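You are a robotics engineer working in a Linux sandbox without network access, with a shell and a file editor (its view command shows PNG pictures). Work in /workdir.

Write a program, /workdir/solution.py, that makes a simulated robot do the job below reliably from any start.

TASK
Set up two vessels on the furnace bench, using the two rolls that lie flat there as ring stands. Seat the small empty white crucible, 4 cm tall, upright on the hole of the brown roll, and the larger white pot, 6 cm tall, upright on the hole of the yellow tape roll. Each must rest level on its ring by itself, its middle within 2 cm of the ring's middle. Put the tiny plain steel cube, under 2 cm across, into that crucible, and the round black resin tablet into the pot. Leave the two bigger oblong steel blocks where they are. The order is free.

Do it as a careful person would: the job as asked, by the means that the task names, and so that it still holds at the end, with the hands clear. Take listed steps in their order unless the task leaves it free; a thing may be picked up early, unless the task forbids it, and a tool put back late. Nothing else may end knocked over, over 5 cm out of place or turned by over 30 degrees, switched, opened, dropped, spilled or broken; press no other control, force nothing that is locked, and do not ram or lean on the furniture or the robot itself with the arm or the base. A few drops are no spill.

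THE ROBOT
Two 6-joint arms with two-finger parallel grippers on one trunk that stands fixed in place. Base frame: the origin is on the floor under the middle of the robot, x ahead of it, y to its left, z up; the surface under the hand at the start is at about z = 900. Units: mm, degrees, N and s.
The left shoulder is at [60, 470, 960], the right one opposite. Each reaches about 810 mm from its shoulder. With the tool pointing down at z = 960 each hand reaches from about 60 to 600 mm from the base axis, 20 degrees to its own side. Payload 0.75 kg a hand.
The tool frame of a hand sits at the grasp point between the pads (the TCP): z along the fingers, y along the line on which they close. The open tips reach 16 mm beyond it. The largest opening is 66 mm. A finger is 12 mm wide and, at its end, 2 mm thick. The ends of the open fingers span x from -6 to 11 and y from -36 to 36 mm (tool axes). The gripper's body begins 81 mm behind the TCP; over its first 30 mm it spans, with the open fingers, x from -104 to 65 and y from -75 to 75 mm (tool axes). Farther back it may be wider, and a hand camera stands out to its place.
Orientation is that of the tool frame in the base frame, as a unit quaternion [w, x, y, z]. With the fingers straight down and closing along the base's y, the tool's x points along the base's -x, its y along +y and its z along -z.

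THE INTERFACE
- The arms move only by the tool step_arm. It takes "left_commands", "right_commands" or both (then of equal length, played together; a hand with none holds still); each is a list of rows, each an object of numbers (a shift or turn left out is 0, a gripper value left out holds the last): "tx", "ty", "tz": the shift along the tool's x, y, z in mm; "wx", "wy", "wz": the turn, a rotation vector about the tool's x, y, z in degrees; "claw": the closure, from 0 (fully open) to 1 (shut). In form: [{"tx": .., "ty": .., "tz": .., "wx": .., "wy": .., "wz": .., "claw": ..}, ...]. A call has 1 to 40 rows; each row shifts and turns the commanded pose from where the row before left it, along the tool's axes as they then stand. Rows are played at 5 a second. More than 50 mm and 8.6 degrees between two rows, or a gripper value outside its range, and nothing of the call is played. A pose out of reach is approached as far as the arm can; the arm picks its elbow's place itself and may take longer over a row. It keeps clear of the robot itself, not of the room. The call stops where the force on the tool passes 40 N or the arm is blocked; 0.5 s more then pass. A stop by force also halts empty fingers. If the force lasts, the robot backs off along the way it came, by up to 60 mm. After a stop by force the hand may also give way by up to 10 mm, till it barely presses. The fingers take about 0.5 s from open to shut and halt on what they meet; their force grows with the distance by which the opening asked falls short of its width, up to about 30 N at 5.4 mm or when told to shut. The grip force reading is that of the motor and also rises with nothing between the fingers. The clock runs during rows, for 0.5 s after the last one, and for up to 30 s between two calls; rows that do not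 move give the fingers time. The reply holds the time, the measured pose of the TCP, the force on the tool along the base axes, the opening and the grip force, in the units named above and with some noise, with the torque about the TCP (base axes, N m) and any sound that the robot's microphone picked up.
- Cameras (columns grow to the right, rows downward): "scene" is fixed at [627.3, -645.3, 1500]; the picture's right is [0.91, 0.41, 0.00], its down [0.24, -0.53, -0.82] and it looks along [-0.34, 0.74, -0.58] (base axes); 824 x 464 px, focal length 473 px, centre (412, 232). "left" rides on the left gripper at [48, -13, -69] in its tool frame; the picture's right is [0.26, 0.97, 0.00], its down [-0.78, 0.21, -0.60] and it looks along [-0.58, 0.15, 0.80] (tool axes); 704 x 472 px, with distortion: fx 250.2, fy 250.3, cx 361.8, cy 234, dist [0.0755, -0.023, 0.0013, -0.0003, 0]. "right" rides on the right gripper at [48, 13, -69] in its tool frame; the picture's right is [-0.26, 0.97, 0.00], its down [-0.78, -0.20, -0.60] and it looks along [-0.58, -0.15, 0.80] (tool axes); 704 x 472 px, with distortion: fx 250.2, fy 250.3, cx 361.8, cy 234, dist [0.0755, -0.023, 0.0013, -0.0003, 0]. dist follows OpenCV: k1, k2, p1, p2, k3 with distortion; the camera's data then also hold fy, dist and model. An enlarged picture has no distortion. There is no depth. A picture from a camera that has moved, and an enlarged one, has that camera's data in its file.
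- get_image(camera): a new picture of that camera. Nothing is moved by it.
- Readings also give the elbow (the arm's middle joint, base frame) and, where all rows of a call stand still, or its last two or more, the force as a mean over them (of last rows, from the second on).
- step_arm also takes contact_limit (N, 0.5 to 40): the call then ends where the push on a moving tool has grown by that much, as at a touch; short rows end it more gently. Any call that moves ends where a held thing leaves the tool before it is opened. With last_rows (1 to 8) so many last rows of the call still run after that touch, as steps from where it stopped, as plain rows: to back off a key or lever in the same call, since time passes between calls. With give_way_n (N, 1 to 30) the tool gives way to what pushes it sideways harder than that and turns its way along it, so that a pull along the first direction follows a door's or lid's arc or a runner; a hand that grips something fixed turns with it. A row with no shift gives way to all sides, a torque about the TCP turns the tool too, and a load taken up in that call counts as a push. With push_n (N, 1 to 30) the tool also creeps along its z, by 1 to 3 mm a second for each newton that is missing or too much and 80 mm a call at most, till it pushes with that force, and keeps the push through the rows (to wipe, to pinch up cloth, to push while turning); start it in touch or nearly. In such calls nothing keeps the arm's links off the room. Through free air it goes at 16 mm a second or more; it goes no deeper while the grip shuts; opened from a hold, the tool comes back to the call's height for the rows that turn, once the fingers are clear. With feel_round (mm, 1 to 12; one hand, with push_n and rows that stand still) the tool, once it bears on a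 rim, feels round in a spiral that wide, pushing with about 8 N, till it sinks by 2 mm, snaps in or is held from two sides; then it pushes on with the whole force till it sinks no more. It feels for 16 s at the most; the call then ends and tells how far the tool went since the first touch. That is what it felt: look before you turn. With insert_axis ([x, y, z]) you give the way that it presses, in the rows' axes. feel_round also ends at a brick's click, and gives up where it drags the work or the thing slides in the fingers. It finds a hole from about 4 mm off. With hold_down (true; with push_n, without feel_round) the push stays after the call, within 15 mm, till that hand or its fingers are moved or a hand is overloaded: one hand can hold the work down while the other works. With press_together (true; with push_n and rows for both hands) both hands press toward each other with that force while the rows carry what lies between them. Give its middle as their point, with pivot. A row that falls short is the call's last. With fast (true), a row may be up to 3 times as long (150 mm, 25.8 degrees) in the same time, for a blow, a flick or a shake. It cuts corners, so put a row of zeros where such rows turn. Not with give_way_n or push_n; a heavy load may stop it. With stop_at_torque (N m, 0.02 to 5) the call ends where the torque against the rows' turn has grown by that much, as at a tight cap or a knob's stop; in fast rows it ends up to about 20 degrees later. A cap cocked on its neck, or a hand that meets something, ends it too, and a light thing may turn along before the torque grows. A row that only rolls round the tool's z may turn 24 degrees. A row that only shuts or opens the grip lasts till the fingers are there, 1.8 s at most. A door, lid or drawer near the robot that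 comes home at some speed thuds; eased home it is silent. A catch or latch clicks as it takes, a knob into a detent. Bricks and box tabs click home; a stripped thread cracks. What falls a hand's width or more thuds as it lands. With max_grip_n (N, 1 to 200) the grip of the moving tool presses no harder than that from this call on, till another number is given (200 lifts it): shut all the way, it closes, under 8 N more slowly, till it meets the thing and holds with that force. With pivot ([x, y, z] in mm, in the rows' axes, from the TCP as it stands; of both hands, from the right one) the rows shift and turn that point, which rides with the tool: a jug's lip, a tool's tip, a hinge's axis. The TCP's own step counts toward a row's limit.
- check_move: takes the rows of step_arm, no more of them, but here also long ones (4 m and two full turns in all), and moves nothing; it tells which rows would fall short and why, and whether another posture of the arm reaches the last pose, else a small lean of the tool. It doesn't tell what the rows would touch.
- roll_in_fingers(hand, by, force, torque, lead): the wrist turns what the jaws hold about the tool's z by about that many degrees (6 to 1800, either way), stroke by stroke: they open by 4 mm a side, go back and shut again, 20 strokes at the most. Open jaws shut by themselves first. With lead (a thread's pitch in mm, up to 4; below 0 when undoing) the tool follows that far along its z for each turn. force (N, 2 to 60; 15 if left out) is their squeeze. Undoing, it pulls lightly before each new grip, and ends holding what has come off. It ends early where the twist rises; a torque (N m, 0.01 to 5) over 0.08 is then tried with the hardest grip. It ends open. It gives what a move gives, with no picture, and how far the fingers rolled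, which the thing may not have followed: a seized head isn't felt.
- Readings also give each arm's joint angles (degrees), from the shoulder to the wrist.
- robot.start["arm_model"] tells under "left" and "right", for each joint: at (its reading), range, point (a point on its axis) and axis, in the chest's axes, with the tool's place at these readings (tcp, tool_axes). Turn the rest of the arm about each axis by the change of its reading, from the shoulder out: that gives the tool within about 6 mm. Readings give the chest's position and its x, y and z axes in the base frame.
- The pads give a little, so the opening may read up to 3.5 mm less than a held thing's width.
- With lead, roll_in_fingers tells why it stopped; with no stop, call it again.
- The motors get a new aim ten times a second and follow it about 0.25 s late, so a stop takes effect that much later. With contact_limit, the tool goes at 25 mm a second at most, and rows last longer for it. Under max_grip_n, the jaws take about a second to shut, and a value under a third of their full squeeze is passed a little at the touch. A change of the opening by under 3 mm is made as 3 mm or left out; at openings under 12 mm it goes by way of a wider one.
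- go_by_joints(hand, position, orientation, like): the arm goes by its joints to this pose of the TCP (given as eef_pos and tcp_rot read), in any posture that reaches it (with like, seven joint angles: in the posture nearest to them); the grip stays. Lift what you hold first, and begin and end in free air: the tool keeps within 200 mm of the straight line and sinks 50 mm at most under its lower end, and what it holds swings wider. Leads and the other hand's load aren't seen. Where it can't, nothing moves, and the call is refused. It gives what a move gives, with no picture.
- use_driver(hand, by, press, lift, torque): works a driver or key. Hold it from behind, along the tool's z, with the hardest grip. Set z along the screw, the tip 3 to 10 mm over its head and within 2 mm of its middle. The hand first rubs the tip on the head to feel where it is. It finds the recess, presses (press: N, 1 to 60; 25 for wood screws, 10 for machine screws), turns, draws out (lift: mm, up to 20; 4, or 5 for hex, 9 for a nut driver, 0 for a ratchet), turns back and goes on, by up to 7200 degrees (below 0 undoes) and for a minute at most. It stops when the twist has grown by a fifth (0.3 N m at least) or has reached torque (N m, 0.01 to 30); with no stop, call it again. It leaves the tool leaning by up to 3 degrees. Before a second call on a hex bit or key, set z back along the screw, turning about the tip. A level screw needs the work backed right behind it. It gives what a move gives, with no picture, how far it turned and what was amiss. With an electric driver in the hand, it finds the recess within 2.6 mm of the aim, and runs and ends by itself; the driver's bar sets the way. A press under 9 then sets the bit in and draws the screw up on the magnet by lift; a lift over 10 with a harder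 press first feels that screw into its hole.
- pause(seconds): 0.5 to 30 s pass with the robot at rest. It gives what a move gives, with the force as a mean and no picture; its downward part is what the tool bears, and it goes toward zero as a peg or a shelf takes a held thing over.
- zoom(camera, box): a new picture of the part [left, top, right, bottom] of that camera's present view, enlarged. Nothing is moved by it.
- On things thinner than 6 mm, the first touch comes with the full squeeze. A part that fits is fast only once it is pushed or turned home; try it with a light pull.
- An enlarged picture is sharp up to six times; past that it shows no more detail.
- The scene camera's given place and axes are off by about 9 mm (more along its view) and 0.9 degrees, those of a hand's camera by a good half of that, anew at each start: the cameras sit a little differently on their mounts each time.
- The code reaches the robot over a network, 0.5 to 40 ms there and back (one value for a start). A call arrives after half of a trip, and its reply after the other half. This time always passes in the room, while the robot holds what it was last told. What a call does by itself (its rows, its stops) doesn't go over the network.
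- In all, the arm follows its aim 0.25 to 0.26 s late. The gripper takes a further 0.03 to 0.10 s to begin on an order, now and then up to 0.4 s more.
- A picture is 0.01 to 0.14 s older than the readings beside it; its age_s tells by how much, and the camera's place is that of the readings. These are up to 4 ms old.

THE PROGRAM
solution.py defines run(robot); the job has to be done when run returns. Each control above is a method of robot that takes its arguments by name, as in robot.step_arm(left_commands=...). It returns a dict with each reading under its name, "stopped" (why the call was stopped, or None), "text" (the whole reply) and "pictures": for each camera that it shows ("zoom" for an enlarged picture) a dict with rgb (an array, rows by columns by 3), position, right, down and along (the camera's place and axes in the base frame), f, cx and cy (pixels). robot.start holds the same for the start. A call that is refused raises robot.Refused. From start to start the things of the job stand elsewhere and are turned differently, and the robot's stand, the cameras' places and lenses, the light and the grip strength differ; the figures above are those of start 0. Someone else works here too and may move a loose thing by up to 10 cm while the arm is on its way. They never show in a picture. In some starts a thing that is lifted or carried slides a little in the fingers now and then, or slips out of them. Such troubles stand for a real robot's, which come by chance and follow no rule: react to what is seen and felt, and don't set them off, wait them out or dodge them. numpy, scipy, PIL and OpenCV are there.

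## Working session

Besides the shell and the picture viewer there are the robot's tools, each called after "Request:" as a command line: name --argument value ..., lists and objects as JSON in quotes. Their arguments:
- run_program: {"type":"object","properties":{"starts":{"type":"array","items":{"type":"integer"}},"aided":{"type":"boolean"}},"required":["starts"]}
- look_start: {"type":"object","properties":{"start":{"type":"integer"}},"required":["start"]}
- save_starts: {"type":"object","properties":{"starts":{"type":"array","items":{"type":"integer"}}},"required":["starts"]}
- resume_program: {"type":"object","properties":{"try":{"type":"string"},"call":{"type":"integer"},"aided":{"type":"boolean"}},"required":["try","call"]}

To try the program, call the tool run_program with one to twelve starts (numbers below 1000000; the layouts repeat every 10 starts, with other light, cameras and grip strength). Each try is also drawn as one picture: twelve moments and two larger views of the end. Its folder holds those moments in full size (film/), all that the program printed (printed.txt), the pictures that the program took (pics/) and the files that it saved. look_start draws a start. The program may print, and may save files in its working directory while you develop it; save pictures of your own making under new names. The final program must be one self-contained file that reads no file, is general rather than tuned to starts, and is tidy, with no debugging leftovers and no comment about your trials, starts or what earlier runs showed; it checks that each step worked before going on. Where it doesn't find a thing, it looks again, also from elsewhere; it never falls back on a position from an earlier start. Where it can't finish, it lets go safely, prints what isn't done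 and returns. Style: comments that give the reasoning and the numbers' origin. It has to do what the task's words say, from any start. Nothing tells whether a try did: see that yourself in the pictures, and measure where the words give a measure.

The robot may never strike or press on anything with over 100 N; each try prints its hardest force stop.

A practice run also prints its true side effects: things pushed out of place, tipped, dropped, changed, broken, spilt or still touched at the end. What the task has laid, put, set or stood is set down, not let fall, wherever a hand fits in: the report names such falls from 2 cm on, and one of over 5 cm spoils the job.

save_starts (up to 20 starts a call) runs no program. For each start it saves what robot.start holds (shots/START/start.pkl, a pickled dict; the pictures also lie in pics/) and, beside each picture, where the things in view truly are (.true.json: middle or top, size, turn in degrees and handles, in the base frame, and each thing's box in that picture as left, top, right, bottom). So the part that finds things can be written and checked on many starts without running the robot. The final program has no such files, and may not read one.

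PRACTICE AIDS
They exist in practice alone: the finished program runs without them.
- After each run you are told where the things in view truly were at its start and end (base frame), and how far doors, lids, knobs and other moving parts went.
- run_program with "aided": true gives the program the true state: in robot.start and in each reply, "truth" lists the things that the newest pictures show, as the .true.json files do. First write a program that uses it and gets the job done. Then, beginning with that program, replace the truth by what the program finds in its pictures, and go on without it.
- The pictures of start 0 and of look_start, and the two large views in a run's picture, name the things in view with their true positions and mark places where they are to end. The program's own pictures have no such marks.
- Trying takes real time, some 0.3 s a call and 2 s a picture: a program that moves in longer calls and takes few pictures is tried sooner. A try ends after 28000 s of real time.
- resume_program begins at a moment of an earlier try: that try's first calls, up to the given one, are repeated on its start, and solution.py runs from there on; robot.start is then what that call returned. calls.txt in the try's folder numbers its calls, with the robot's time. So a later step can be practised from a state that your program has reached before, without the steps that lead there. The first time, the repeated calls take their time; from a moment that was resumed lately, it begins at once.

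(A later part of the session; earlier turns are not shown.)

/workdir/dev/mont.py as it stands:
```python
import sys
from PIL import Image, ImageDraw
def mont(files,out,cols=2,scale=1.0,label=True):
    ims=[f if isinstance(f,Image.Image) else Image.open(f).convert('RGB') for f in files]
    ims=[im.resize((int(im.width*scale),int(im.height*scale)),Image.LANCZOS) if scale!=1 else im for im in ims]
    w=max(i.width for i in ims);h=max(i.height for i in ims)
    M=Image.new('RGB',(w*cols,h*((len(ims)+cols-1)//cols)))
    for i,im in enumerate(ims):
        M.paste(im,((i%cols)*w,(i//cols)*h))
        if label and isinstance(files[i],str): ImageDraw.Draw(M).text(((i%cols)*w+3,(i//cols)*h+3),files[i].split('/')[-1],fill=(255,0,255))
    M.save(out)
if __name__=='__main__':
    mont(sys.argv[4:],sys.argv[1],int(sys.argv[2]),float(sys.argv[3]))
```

```bash
cd /workdir && cat runs/008_start7/id.txt | tr -d ',' | sed 's/ 0.0 / /'
```

```text
go 3.1 [381.3 -218.3 1041.7] [-0.01 1.0 -0.004] [37.9 10.3 0.0 80.2 0.3 90.6 37.9] [15.2 12.6 6.9]
pause 4.1 [381.3 -218.6 1041.4] [-0.01 1.0 -0.004] [37.9 10.3 0.0 80.4 0.3 90.5 37.8] [15.0 12.9 5.6]
pause 5.1 [381.3 -218.8 1041.4] [-0.01 1.0 -0.004] [37.9 10.3 0.0 80.4 0.3 90.5 37.8] [13.1 11.5 5.1]
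pause 6.1 [381.3 -218.9 1041.4] [-0.01 1.0 -0.004] [37.9 10.2 0.0 80.5 0.3 90.5 37.8] [11.4 11.0 4.4]
pause 7.1 [381.3 -219.0 1041.4] [-0.01 1.0 -0.004] [37.9 10.2 0.0 80.5 0.3 90.5 37.8] [11.3 9.8 4.1]
pause 8.1 [381.2 -219.1 1041.4] [-0.01 1.0 -0.004] [37.9 10.2 0.0 80.5 0.3 90.5 37.8] [11.9 9.7 3.1]
still 8.8 [381.2 -219.2 1041.5] [-0.01 1.0 -0.004] [37.8 10.2 0.0 80.5 0.3 90.5 37.8] [11.6 9.4 3.2]
still 9.5 [381.1 -219.3 1041.5] [-0.01 1.0 -0.004] [37.8 10.1 0.0 80.6 0.3 90.5 37.8] [10.1 8.5 2.4]
still 10.2 [381.1 -219.3 1041.5] [-0.01 1.0 -0.004] [37.8 10.1 0.0 80.6 0.3 90.5 37.8] [9.6 8.4 2.1]
still 10.9 [381.1 -219.4 1041.6] [-0.01 0.001 1.0 -0.004] [37.8 10.1 80.6 0.3 90.5 37.8] [9.9 8.3 2.4]
still 11.6 [381.1 -219.4 1041.6] [-0.01 0.001 1.0 -0.004] [37.8 10.1 80.6 0.3 90.5 37.8] [9.8 7.9 2.4]
still 12.3 [380.7 -219.5 1041.8] [-0.009 0.001 1.0 -0.004] [37.8 10.1 80.6 0.3 90.5 37.8] [9.6 7.4 1.8]
still5 13.9 [380.6 -219.6 1041.9] [-0.009 0.001 1.0 -0.004] [37.8 10.0 80.6 0.3 90.4 37.8] [8.6 6.4 1.3]
still5 15.4 [380.6 -219.7 1042.1] [-0.009 0.001 1.0 -0.004] [37.8 10.0 80.7 0.3 90.4 37.8] [8.7 6.4 1.7]
still5 16.9 [380.6 -219.8 1042.2] [-0.009 0.001 1.0 -0.004] [37.8 10.0 80.7 0.3 90.4 37.8] [7.3 6.4 0.8]
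still5 18.4 [381.0 -219.9 1042.4] [-0.009 0.001 1.0 -0.004] [37.8 9.9 80.7 0.3 90.4 37.8] [7.5 5.2 1.6]
tiny 19.1 [381.0 -219.9 1042.4] [-0.009 0.001 1.0 -0.004] [37.8 9.9 80.7 0.3 90.4 37.8] [7.5 5.9 1.1]
tiny 19.8 [381.0 -219.9 1042.5] [-0.009 0.001 1.0 -0.004] [37.8 9.9 80.7 0.3 90.4 37.8] [6.7 5.2 0.4]
tiny 20.5 [381.0 -220.0 1042.6] [-0.009 0.001 1.0 -0.003] [37.8 9.9 80.7 0.3 90.4 37.8] [6.5 5.2 0.8]
tiny 21.3 [381.0 -220.0 1042.7] [-0.008 0.001 1.0 -0.003] [37.8 9.9 80.7 0.3 90.4 37.8] [5.5 4.9 0.5]
tiny 22.0 [381.0 -220.0 1042.7] [-0.008 0.001 1.0 -0.003] [37.8 9.9 80.7 0.3 90.4 37.8] [6.1 5.0 0.2]
tiny 22.7 [381.0 -220.0 1042.8] [-0.008 0.001 1.0 -0.003] [37.8 9.8 80.7 0.3 90.4 37.8] [6.0 5.0 0.0]
y.5 23.4 [381.0 -220.1 1042.9] [-0.008 0.001 1.0 -0.003] [37.8 9.8 80.7 0.3 90.4 37.8] [6.3 5.8 0.4]
y.5 24.1 [380.8 -220.1 1042.9] [-0.008 0.001 1.0 -0.003] [37.8 9.8 80.7 0.3 90.4 37.8] [1.7 0.0 -2.3]
y.5 24.8 [380.5 -219.8 1043.1] [-0.008 0.001 1.0 -0.003] [37.8 9.8 80.7 0.3 90.4 37.8] [1.4 -0.8 -3.9]
y.5 25.5 [380.5 -219.7 1043.3] [-0.008 1.0 -0.003] [37.8 9.8 0.0 80.7 0.3 90.4 37.8] [-0.1 -0.7 -2.5]
y.5 26.2 [380.4 -219.1 1043.4] [-0.007 1.0 -0.003] [37.9 9.8 0.0 80.7 0.3 90.4 37.9] [-0.7 -2.3 -5.2]
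y.5 27.0 [380.2 -218.7 1043.8] [-0.007 1.0 -0.002] [38.0 9.8 0.0 80.6 0.3 90.4 38.0] [-6.0 -6.1 -9.4]
y.5 27.7 [380.2 -218.7 1044.1] [-0.007 1.0 -0.002] [38.0 9.8 0.0 80.5 0.3 90.4 38.0] [-5.2 -6.2 -8.1]
y.5 28.4 [380.2 -218.6 1044.4] [-0.006 1.0 -0.002] [38.0 9.8 0.0 80.5 0.3 90.4 38.0] [-5.3 -5.6 -7.6]
y.5 29.1 [380.2 -218.5 1044.6] [-0.006 1.0 -0.001] [38.0 9.8 0.0 80.5 0.3 90.4 38.0] [-4.0 -4.1 -6.9]
y.5 29.8 [380.1 -217.7 1045.7] [-0.006 1.0 -0.001] [38.1 9.8 0.0 80.2 0.3 90.6 38.1] [-7.1 -6.5 -8.7]
y.5 30.5 [379.8 -217.2 1046.0] [-0.005 1.0 -0.001] [38.2 9.8 0.0 80.2 0.3 90.6 38.2] [-6.2 -5.0 -6.3]
y.5 31.2 [379.5 -216.6 1046.3] [-0.005 1.0 -0.001] [38.3 9.8 0.0 80.2 0.3 90.6 38.2] [-7.6 -7.5 -6.7]
y.5s 32.6 [379.7 -215.8 1047.0] [-0.004 1.0 0.0] [38.3 9.8 0.0 80.0 0.4 90.6 38.3] [-9.4 -7.3 -8.3]
y.5s 33.9 [379.8 -214.8 1048.7] [-0.002 1.0 0.002] [38.4 9.8 0.0 79.7 0.4 90.7 38.4] [-9.2 -8.8 -8.6]
y.5s 35.2 [379.9 -214.5 1049.0] [-0.002 1.0 0.002] [38.4 9.8 0.0 79.6 0.4 90.7 38.4] [-8.0 -9.0 -7.2]
y.5s 36.5 [379.9 -214.1 1049.2] [-0.002 1.0 0.002] [38.5 9.8 0.0 79.5 0.4 90.7 38.4] [-7.3 -6.9 -6.3]
y.5s 37.8 [379.7 -213.6 1049.4] [-0.002 1.0 0.003] [38.6 9.8 0.0 79.5 0.4 90.7 38.5] [-5.7 -6.2 -3.2]
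y.5s 39.1 [379.5 -213.5 1049.6] [-0.002 1.0 0.003] [38.6 9.8 0.0 79.5 0.4 90.7 38.6] [-6.3 -5.6 -5.3]
y.5s 40.4 [379.5 -213.3 1049.7] [-0.002 1.0 0.003] [38.6 9.8 0.0 79.4 0.4 90.7 38.6] [-5.7 -4.7 -2.6]
y.5s 41.8 [379.7 -212.7 1050.2] [-0.001 1.0 0.003] [38.7 9.8 0.0 79.3 0.4 90.8 38.6] [-12.0 -10.6 -7.4]
y.5c 42.5 [379.8 -212.5 1050.4] [-0.001 1.0 0.003] [38.7 9.8 0.0 79.2 0.4 90.8 38.6] [-11.4 -9.5 -7.1]
y.5c 43.2 [379.8 -212.2 1051.5] [0.0 1.0 0.003] [38.7 9.9 0.0 79.0 0.4 90.9 38.7] [-12.5 -11.1 -8.9]
y.5c 43.9 [379.7 -212.0 1051.8] [0.0 1.0 0.003] [38.8 9.9 0.0 79.0 0.4 91.0 38.7] [-10.5 -8.6 -5.7]
y.5c 44.6 [379.6 -211.7 1051.8] [0.0 1.0 0.003] [38.8 9.9 0.0 78.9 0.4 91.0 38.8] [-10.1 -9.7 -6.7]
y.5c 45.3 [379.2 -211.4 1051.9] [0.0 1.0 0.003] [38.8 9.9 0.0 78.9 0.4 91.0 38.8] [-11.0 -9.9 -6.1]
y.5c 46.0 [379.1 -211.0 1051.8] [0.0 1.0 0.003] [38.9 9.9 0.0 78.9 0.4 91.0 38.9] [-10.8 -9.8 -6.2]
y.5c 46.7 [379.4 -209.4 1051.0] [-0.001 1.0 0.003] [39.0 10.2 0.0 78.7 0.4 91.0 39.0] [-12.1 -11.4 -9.2]
y.5c 47.5 [379.4 -209.3 1051.1] [-0.001 1.0 0.003] [39.0 10.2 0.0 78.6 0.4 91.0 39.0] [-11.4 -10.8 -8.5]
z2 48.2 [379.4 -209.1 1051.2] [0.0 1.0 0.003] [39.1 10.2 0.0 78.6 0.4 91.0 39.1] [-7.0 -7.3 0.4]
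z2 48.9 [380.4 -207.8 1050.6] [0.003 1.0 0.005] [39.1 10.2 0.0 78.7 0.4 90.5 39.1] [4.2 1.7 7.6]
z2 49.6 [380.1 -207.2 1049.5] [0.003 1.0 0.006] [39.2 10.2 0.0 78.9 0.4 90.3 39.2] [4.1 3.0 8.9]
z2 50.3 [380.1 -207.3 1047.3] [0.003 1.0 0.006] [39.2 10.2 0.0 79.3 0.4 89.9 39.2] [2.9 2.5 7.4]
z2 51.0 [380.4 -207.4 1045.1] [0.003 1.0 0.006] [39.2 10.2 0.0 79.7 0.4 89.4 39.2] [3.2 1.9 6.5]
z2 51.7 [380.1 -207.0 1043.1] [0.003 1.0 0.006] [39.2 10.2 0.0 80.1 0.4 89.1 39.2] [3.1 1.7 7.9]
z2 52.5 [380.0 -206.9 1040.7] [0.003 1.0 0.006] [39.3 10.2 0.0 80.5 0.4 88.6 39.3] [3.1 2.3 7.3]
z2 53.2 [379.8 -206.9 1039.2] [0.003 1.0 0.006] [39.3 10.3 0.0 80.8 0.4 88.3 39.3] [4.6 2.8 6.9]
z2 53.9 [379.7 -206.8 1037.6] [0.003 1.0 0.006] [39.3 10.3 0.0 81.1 0.4 88.0 39.3] [2.7 1.3 6.8]
z2 54.6 [380.3 -206.4 1036.4] [0.004 1.0 0.006] [39.3 10.3 0.0 81.3 0.4 87.7 39.3] [2.9 1.6 7.4]
z2 55.3 [380.0 -206.5 1033.9] [0.003 1.0 0.006] [39.3 10.3 0.0 81.8 0.4 87.3 39.3] [3.7 2.0 7.1]
z2 56.0 [379.8 -206.7 1031.3] [0.003 1.0 0.006] [39.3 10.3 0.0 82.2 0.4 86.8 39.3] [4.0 2.0 6.5]
z2 56.7 [379.9 -206.6 1029.6] [0.003 1.0 0.006] [39.3 10.3 0.0 82.5 0.4 86.5 39.3] [3.5 2.2 6.6]
z2 57.4 [380.3 -206.3 1028.1] [0.003 1.0 0.006] [39.3 10.4 0.0 82.7 0.4 86.2 39.3] [3.2 1.9 6.8]
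z2x4 58.8 [380.2 -206.4 1025.6] [0.003 1.0 0.006] [39.3 10.5 0.0 83.1 0.4 85.8 39.3] [0.9 0.2 5.6]
z2x4 60.1 [380.0 -206.6 1024.0] [0.003 1.0 0.005] [39.3 10.5 0.0 83.4 0.4 85.5 39.3] [2.3 3.4 6.4]
z2x4 61.4 [380.1 -206.4 1021.6] [0.003 1.0 0.006] [39.3 10.5 0.0 83.9 0.4 85.0 39.3] [2.5 2.4 7.6]
z2x4 62.7 [380.0 -206.4 1019.9] [0.003 1.0 0.005] [39.3 10.6 0.0 84.1 0.4 84.8 39.3] [0.7 -0.6 4.4]
z2x4 64.0 [379.8 -206.3 1017.6] [0.003 1.0 0.005] [39.3 10.6 0.0 84.5 0.4 84.3 39.3] [1.3 0.7 6.2]
z2x4 65.3 [380.0 -206.4 1015.8] [0.003 1.0 0.006] [39.3 10.6 0.0 84.8 0.4 83.9 39.3] [2.9 1.7 7.2]
z2x4 66.6 [380.2 -205.9 1014.4] [0.004 1.0 0.006] [39.3 10.7 0.0 85.0 0.4 83.6 39.3] [0.7 1.6 6.8]
z2x4 67.9 [380.0 -206.4 1011.4] [0.003 0.001 1.0 0.006] [39.3 10.7 85.6 0.4 83.1 39.3] [3.4 2.2 7.0]
```

```bash
cd /workdir && grep -n -E "^(66|71|76|81|86|87|88|89|90|91|96|101|106|111|112|113|114|115|116|117|118) " runs/005_start7/trace.txt | cut -d: -f2- | cut -c1-150 | grep -v "true cube" | sed 's/  */ /g'; python dev/mont.py /tmp/m.png 2 1.0 runs/005_start7/o040_right.jpg runs/005_start7/o086_right.jpg runs/005_start7/o096_right.jpg runs/005_start7/o118_right.jpg
```

```text
66 LOOK right 250 brown 0.53/124; crucib 0.68/225; tablet 0.72/18; block 0.79/47; second 0.63/43 | new [] | dtool [ 0.5 0.1 -0.2 0. 0. 0. ]
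66 true crucible [319.0, -242.0, 920.0] tilt 0 z [900.0, 940.0] est [ 322.8 -239.2 920.3] lean 0.1
71 LOOK right 250 brown 0.55/124; crucib 0.69/226; tablet 0.72/18; block 0.80/50; second 0.60/43 | new [] | dtool [ 0.1 0.1 -0.1 0. 0. 0. ]
71 true crucible [319.0, -242.0, 920.0] tilt 0 z [900.0, 940.0] est [ 322.8 -239.2 920.4] lean 0.1
76 LOOK right 250 brown 0.64/130; crucib 0.68/266; tablet 0.81/16; block 0.57/35; second 0.49/45 | new [] | dtool [ 0.3 0.1 -0.4 -0.1 -0.1 -0. ]
76 true crucible [319.0, -242.0, 920.0] tilt 0 z [900.0, 940.0] est [ 323. -239.2 920.4] lean 0.1
81 LOOK right 250 brown 0.63/130; crucib 0.67/271; tablet 0.92/12; block 0.70/33; second 0.49/43 | new [] | dtool [-0.4 0.4 -0. 0. 0. 0. ]
81 true crucible [319.0, -242.0, 920.0] tilt 0 z [900.0, 940.0] est [ 323. -239.3 920.4] lean 0.1
86 LOOK right 250 brown 0.55/113; crucib 0.67/267; tablet 0.71/17; block 0.67/18; second 0.60/45 | new ['second stud'] | dtool [ 0.1 0.1 -0. -0. 
86 true crucible [319.0, -242.0, 920.0] tilt 0 z [900.0, 940.0] est [ 323.1 -239.3 920.4] lean 0.1
87 CLAW right 0.0 -> 42.6 15.4
88 MOVE right 6 to [ 317.4 -246.2 967.1] az 60 tilt 40 miss [-0.9 1.2 3.2 0.5 -0.4 0.5] lead [-0.07 -0.75 -0.76 -1.24 0.18 1.14] q [ 31. -19. 1
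89 LOOK right 250 second 0.07/76?; brown 0.52/89; crucib 0.71/245; tablet 1.00/24 | new [] | dtool [-0.6 -0.9 -0.7 -0. -0.1 0. ]
89 true crucible [317.0, -240.0, 948.0] tilt 1 z [928.0, 969.0] est [ 320.1 -238.7 948.5] lean 2.1
89 held [-2.9 -0.5 -1.5 0.4 -1.6 0. ]
90 MOVE right 18 to [505.8 -43.6 999.5] az -0 tilt 38 miss [ 1.3 1.2 0. 0. 0.4 -0.2] lead [-0.14 -0.08 0.13 0.01 -0.16 -0.05] q [ 53. 40. 49
91 LOOK right 250 brown 0.95/306; crucib 0.57/247 | new [] | dtool [-0.6 2.1 -1.7 0.2 0. -0.1]
91 true crucible [511.0, -44.0, 976.0] tilt 2 z [955.0, 997.0] est [514.1 -40.2 976.4] lean 0.3
91 held [-2.8 -0.5 -1.7 0.8 -1.8 0.4]
96 LOOK right 250 brown 0.91/332; crucib 0.54/248 | new [] | dtool [ 0.6 0.3 0.3 0.1 -0.1 -0.1]
96 true crucible [509.0, -46.0, 963.0] tilt 3 z [941.0, 984.0] est [512.5 -42.3 964.1] lean 3.1
96 held [-2.5 -0.5 -2.8 1.1 0.4 1.3]
101 LOOK right 250 brown 0.90/325; crucib 0.63/246 | new [] | dtool [-0.2 0.2 -0.2 0. -0. -0.1]
101 true crucible [510.0, -48.0, 964.0] tilt 1 z [944.0, 985.0] est [512.7 -44.2 965.3] lean 0.6
101 held [-2.2 -0.4 -3.3 1.6 0.6 1.9]
106 LOOK right 250 brown 0.91/322; crucib 0.62/239 | new [] | dtool [ 0.1 0.3 -0. 0. -0. -0.1]
106 true crucible [512.0, -47.0, 966.0] tilt 1 z [945.0, 986.0] est [514. -42.7 966.9] lean 0.2
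106 held [-2.1 -0.4 -3.4 1.8 0.6 2.1]
111 LOOK right 250 brown 0.68/285; crucib 0.47/193 | new [] | dtool [ 0.2 1.1 -0.2 0.1 0.1 0. ]
111 true crucible [510.0, -49.0, 945.0] tilt 0 z [925.0, 965.0] est [512.7 -44.4 946.4] lean 0.3
111 held [-2.7 -0.3 -3. 1.5 0.2 2.3]
112 MOVE right 1 to [505.7 -43.8 971.2] az -0 tilt 40 miss [ 0.3 -0.5 0.5 -0.2 0.3 -0. ] lead [-0.11 -1.82 -0.27 -0.38 -0.12 0.22] q [ 53. 39. 57
113 LOOK right 250 brown 0.86/364; crucib 0.48/198 | new [] | dtool [ 0.2 0.3 -0.2 0. 0. -0. ]
113 true crucible [511.0, -49.0, 950.0] tilt 1 z [930.0, 971.0] est [514.2 -44.4 951.4] lean 0.2
113 held [-2.9 -0.2 -2.8 1.2 0.1 2. ]
114 MOVE right 3 to [505.5 -43.8 965.3] az -0 tilt 40 miss [ 0.2 -0.1 1.1 0.5 -0.1 -0. ] lead [ 0.28 -1.25 -0.04 -0.38 0.15 -0.04] q [ 53. 39. 59
115 LOOK right 250 brown 0.75/318; crucib 0.48/191 | new [] | dtool [ 0.1 0.1 0.1 0. 0. -0. ]
115 true crucible [510.0, -49.0, 945.0] tilt 1 z [925.0, 966.0] est [514. -44.3 946.6] lean 0.7
115 held [-3. -0.2 -2.7 1.2 0. 2.3]
116 CLAW right 59.2 -> 59.4 0.0
117 MOVE right 9 to [ 475.7 -43.4 1001.4] az -0 tilt 40 miss [-1.4 -0.8 -7.5 -0.6 0.8 -0.3] lead [ 0.16 -1.85 0.49 -0.06 -0.1 0.22] q [ 56. 34. 
118 LOOK right 250 brown 0.69/268; crucib 0.85/165 | new [] | dtool [ 1.2 0.3 0.3 0.1 0.1 -0.1]
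118 true crucible [510.0, -49.0, 945.0] tilt 4 z [923.0, 967.0] est [512.3 -44.8 946.3] lean 4.0
118 Traceback (most recent call last):
```

View /tmp/m.png

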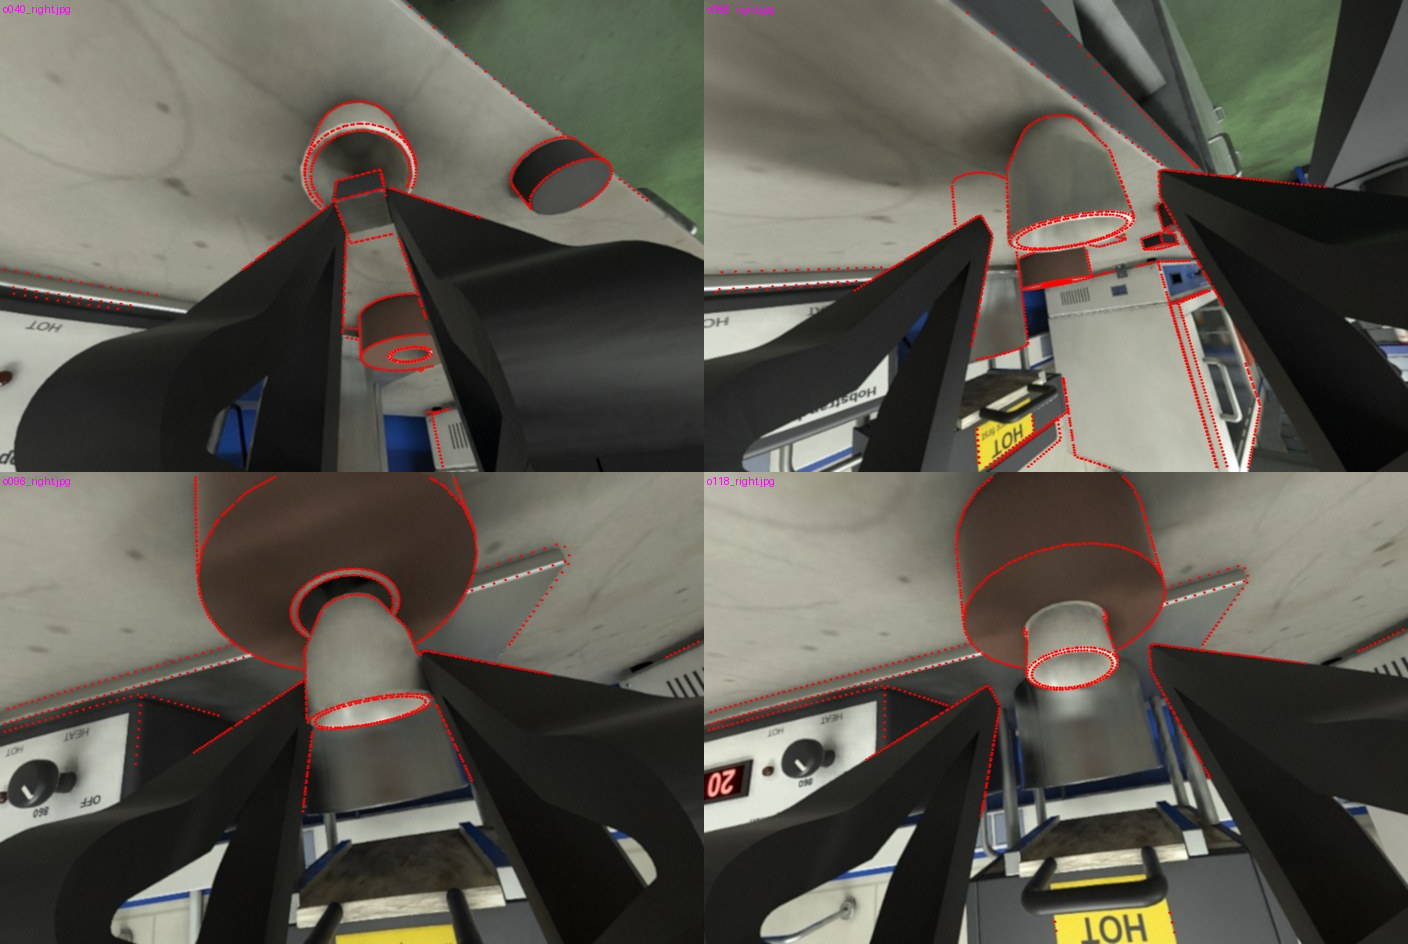

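```bash
cd /workdir && grep -E "CLAW|LOOK right" runs/005_start6/trace.txt | cut -c1-60 | tr '\n' '|' | cut -c1-1500; cat > /tmp/a.py <<'EOF'
import sys; sys.path.insert(0,'/workdir/dev')
from util import *
def pic(run,i,box,z=3):
    log=pickle.load(open(f'/workdir/runs/{run}/log.pkl','rb')); p=list(log[i][2]['pictures'].values())[0]
    return Image.fromarray(cv2.imdecode(p['rgb'],1)).crop(box).resize(((box[2]-box[0])*z,(box[3]-box[1])*z),Image.BICUBIC)
import re
run='005_start6'; L=[l.split() for l in open(f'/workdir/runs/{run}/trace.txt')]
k=[int(l[0]) for l in L if l[1]=='CLAW'][2]; looks=[int(l[0]) for l in L if l[1]=='LOOK' and l[2]=='right']
sel=[i for i in looks if i<k][-4:][::3]+[i for i in looks if i>k][:2]; print(k,sel)
mont([pic(run,i,(270,50,450,230)) for i in sel]+[pic('005_start7',i,(270,50,450,230)) for i in (35,48)],'/tmp/m.png',3,0.85)
EOF
python /tmp/a.py
```

```text
3 LOOK right 250  | new [] | dtool [ 3.   2.9  0.9  0.2 -1.3|5 CLAW right 28.0 -> 28.1 0.0|7 LOOK right 250 brown  1.00/69; tablet 0.94/94; cube 0.84/6|12 LOOK right 250 brown  1.00/71; tablet 0.98/89; cube 0.73/|17 LOOK right 250 brown  1.00/68; tablet 0.99/87; cube 0.69/|22 LOOK right 250 brown  1.00/66; tablet 0.96/95; cube 0.80/|27 LOOK right 250 brown  1.00/58; tablet 0.90/88; cube 0.73/|32 LOOK right 250 brown  1.00/57; tablet 0.93/97; cube 0.71/|33 CLAW right 0.0 -> 17.5 12.5|35 LOOK right 250 brown  1.00/88; tablet 1.00/64; cube 0.89/|37 LOOK right 250 crucib 0.64/157; block 0.88/177; cube 0.75|42 LOOK right 250 crucib 0.65/176; block 0.90/187; cube 0.79|47 LOOK right 250 crucib 0.62/179; block 0.87/191; cube 0.82|49 LOOK right 250 crucib 0.67/171; block 0.89/182; cube 0.81|54 LOOK right 250 crucib 0.74/192; block 0.96/134 | new [] ||59 LOOK right 250 crucib 0.69/195; block 0.96/129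 | new [] ||64 LOOK right 250 crucib 0.58/192; block 0.95/132; cube 0.88|66 LOOK right 250 crucib 0.62/189; block 0.96/117 | new [] ||67 CLAW right 20.0 -> 21.1 0.1|69 LOOK right 250 crucib 0.52/199; block 0.93/170 | new [] ||70 CLAW right 66.0 -> 66.0 0.0|72 LOOK right 250 yellow 0.93/14; brown  0.68/79; crucib 0.6|77 LOOK right 250 yellow 1.00/9; brown  0.65/88; crucib 0.60|80 LOOK right 250 yellow 1.00/12; brown  0.62/84; crucib 0.7|85 LOOK right 250 brown  0.53/81; crucib 0.69/254; block 0.8|90 LOOK right 250 brown  0.65/86; crucib 0.61/250; block 0.8|95 LOOK right 250 brown  0.66/90; cTraceback (most recent call last):
  File "/tmp/a.py", line 8, in <module>
    k=[int(l[0]) for l in L if l[1]=='CLAW'][2]; looks=[int(l[0]) for l in L if l[1]=='LOOK' and l[2]=='right']
                               ~^^^
IndexError: list index out of range
```

View /tmp/m.png

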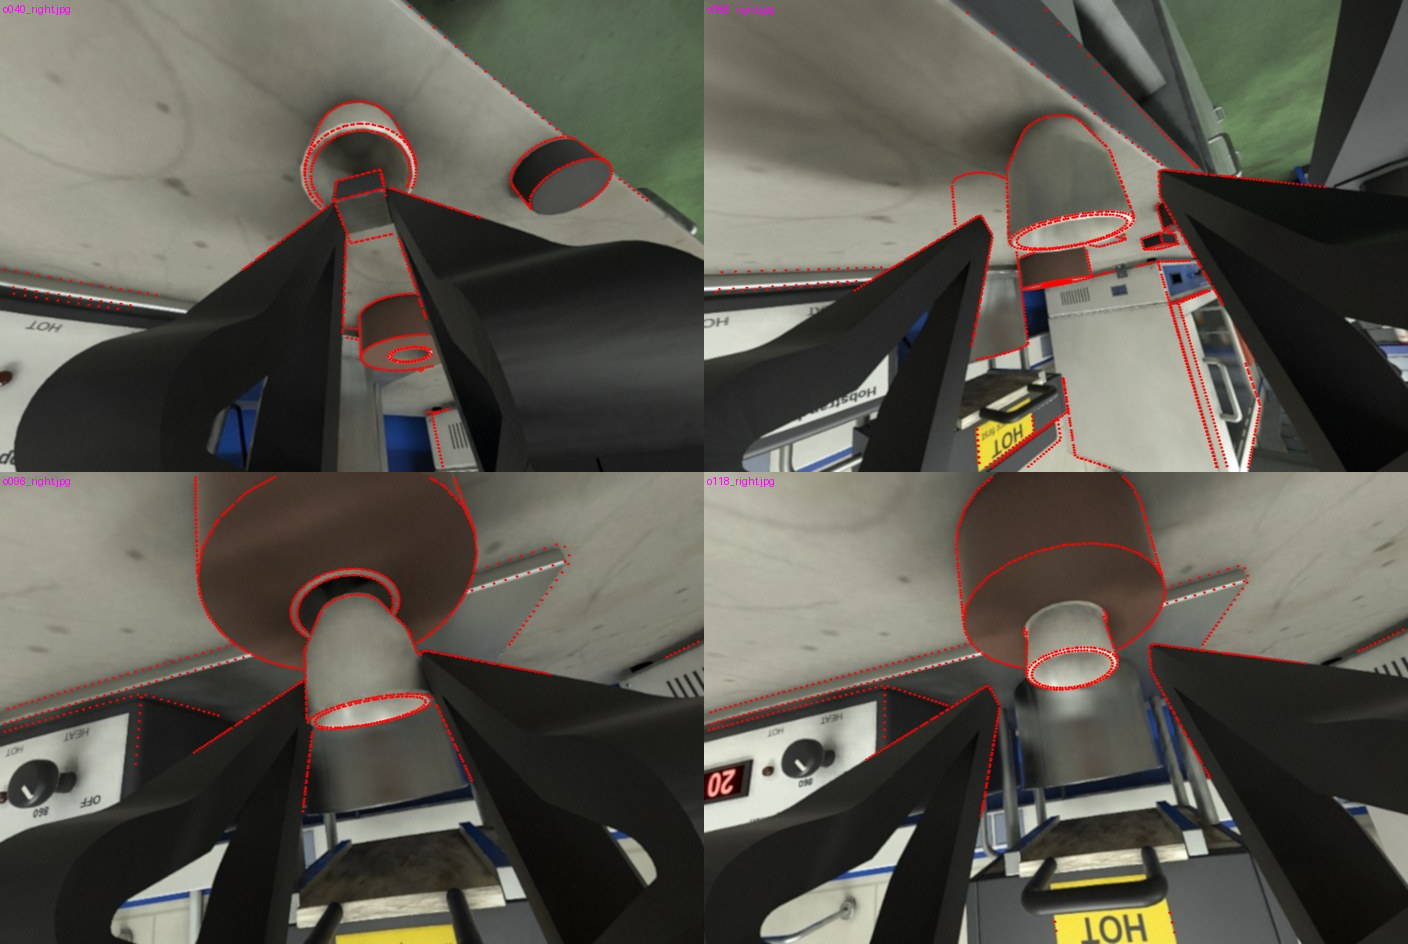

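```bash
cd /workdir && sed -i "s/for l in open(f'\/workdir\/runs\/{run}\/trace.txt')\]/for l in open(f'\/workdir\/runs\/{run}\/trace.txt') if len(l.split())>2]/" /tmp/a.py && python /tmp/a.py
```

```text
67 [54, 66, 69, 72]
```

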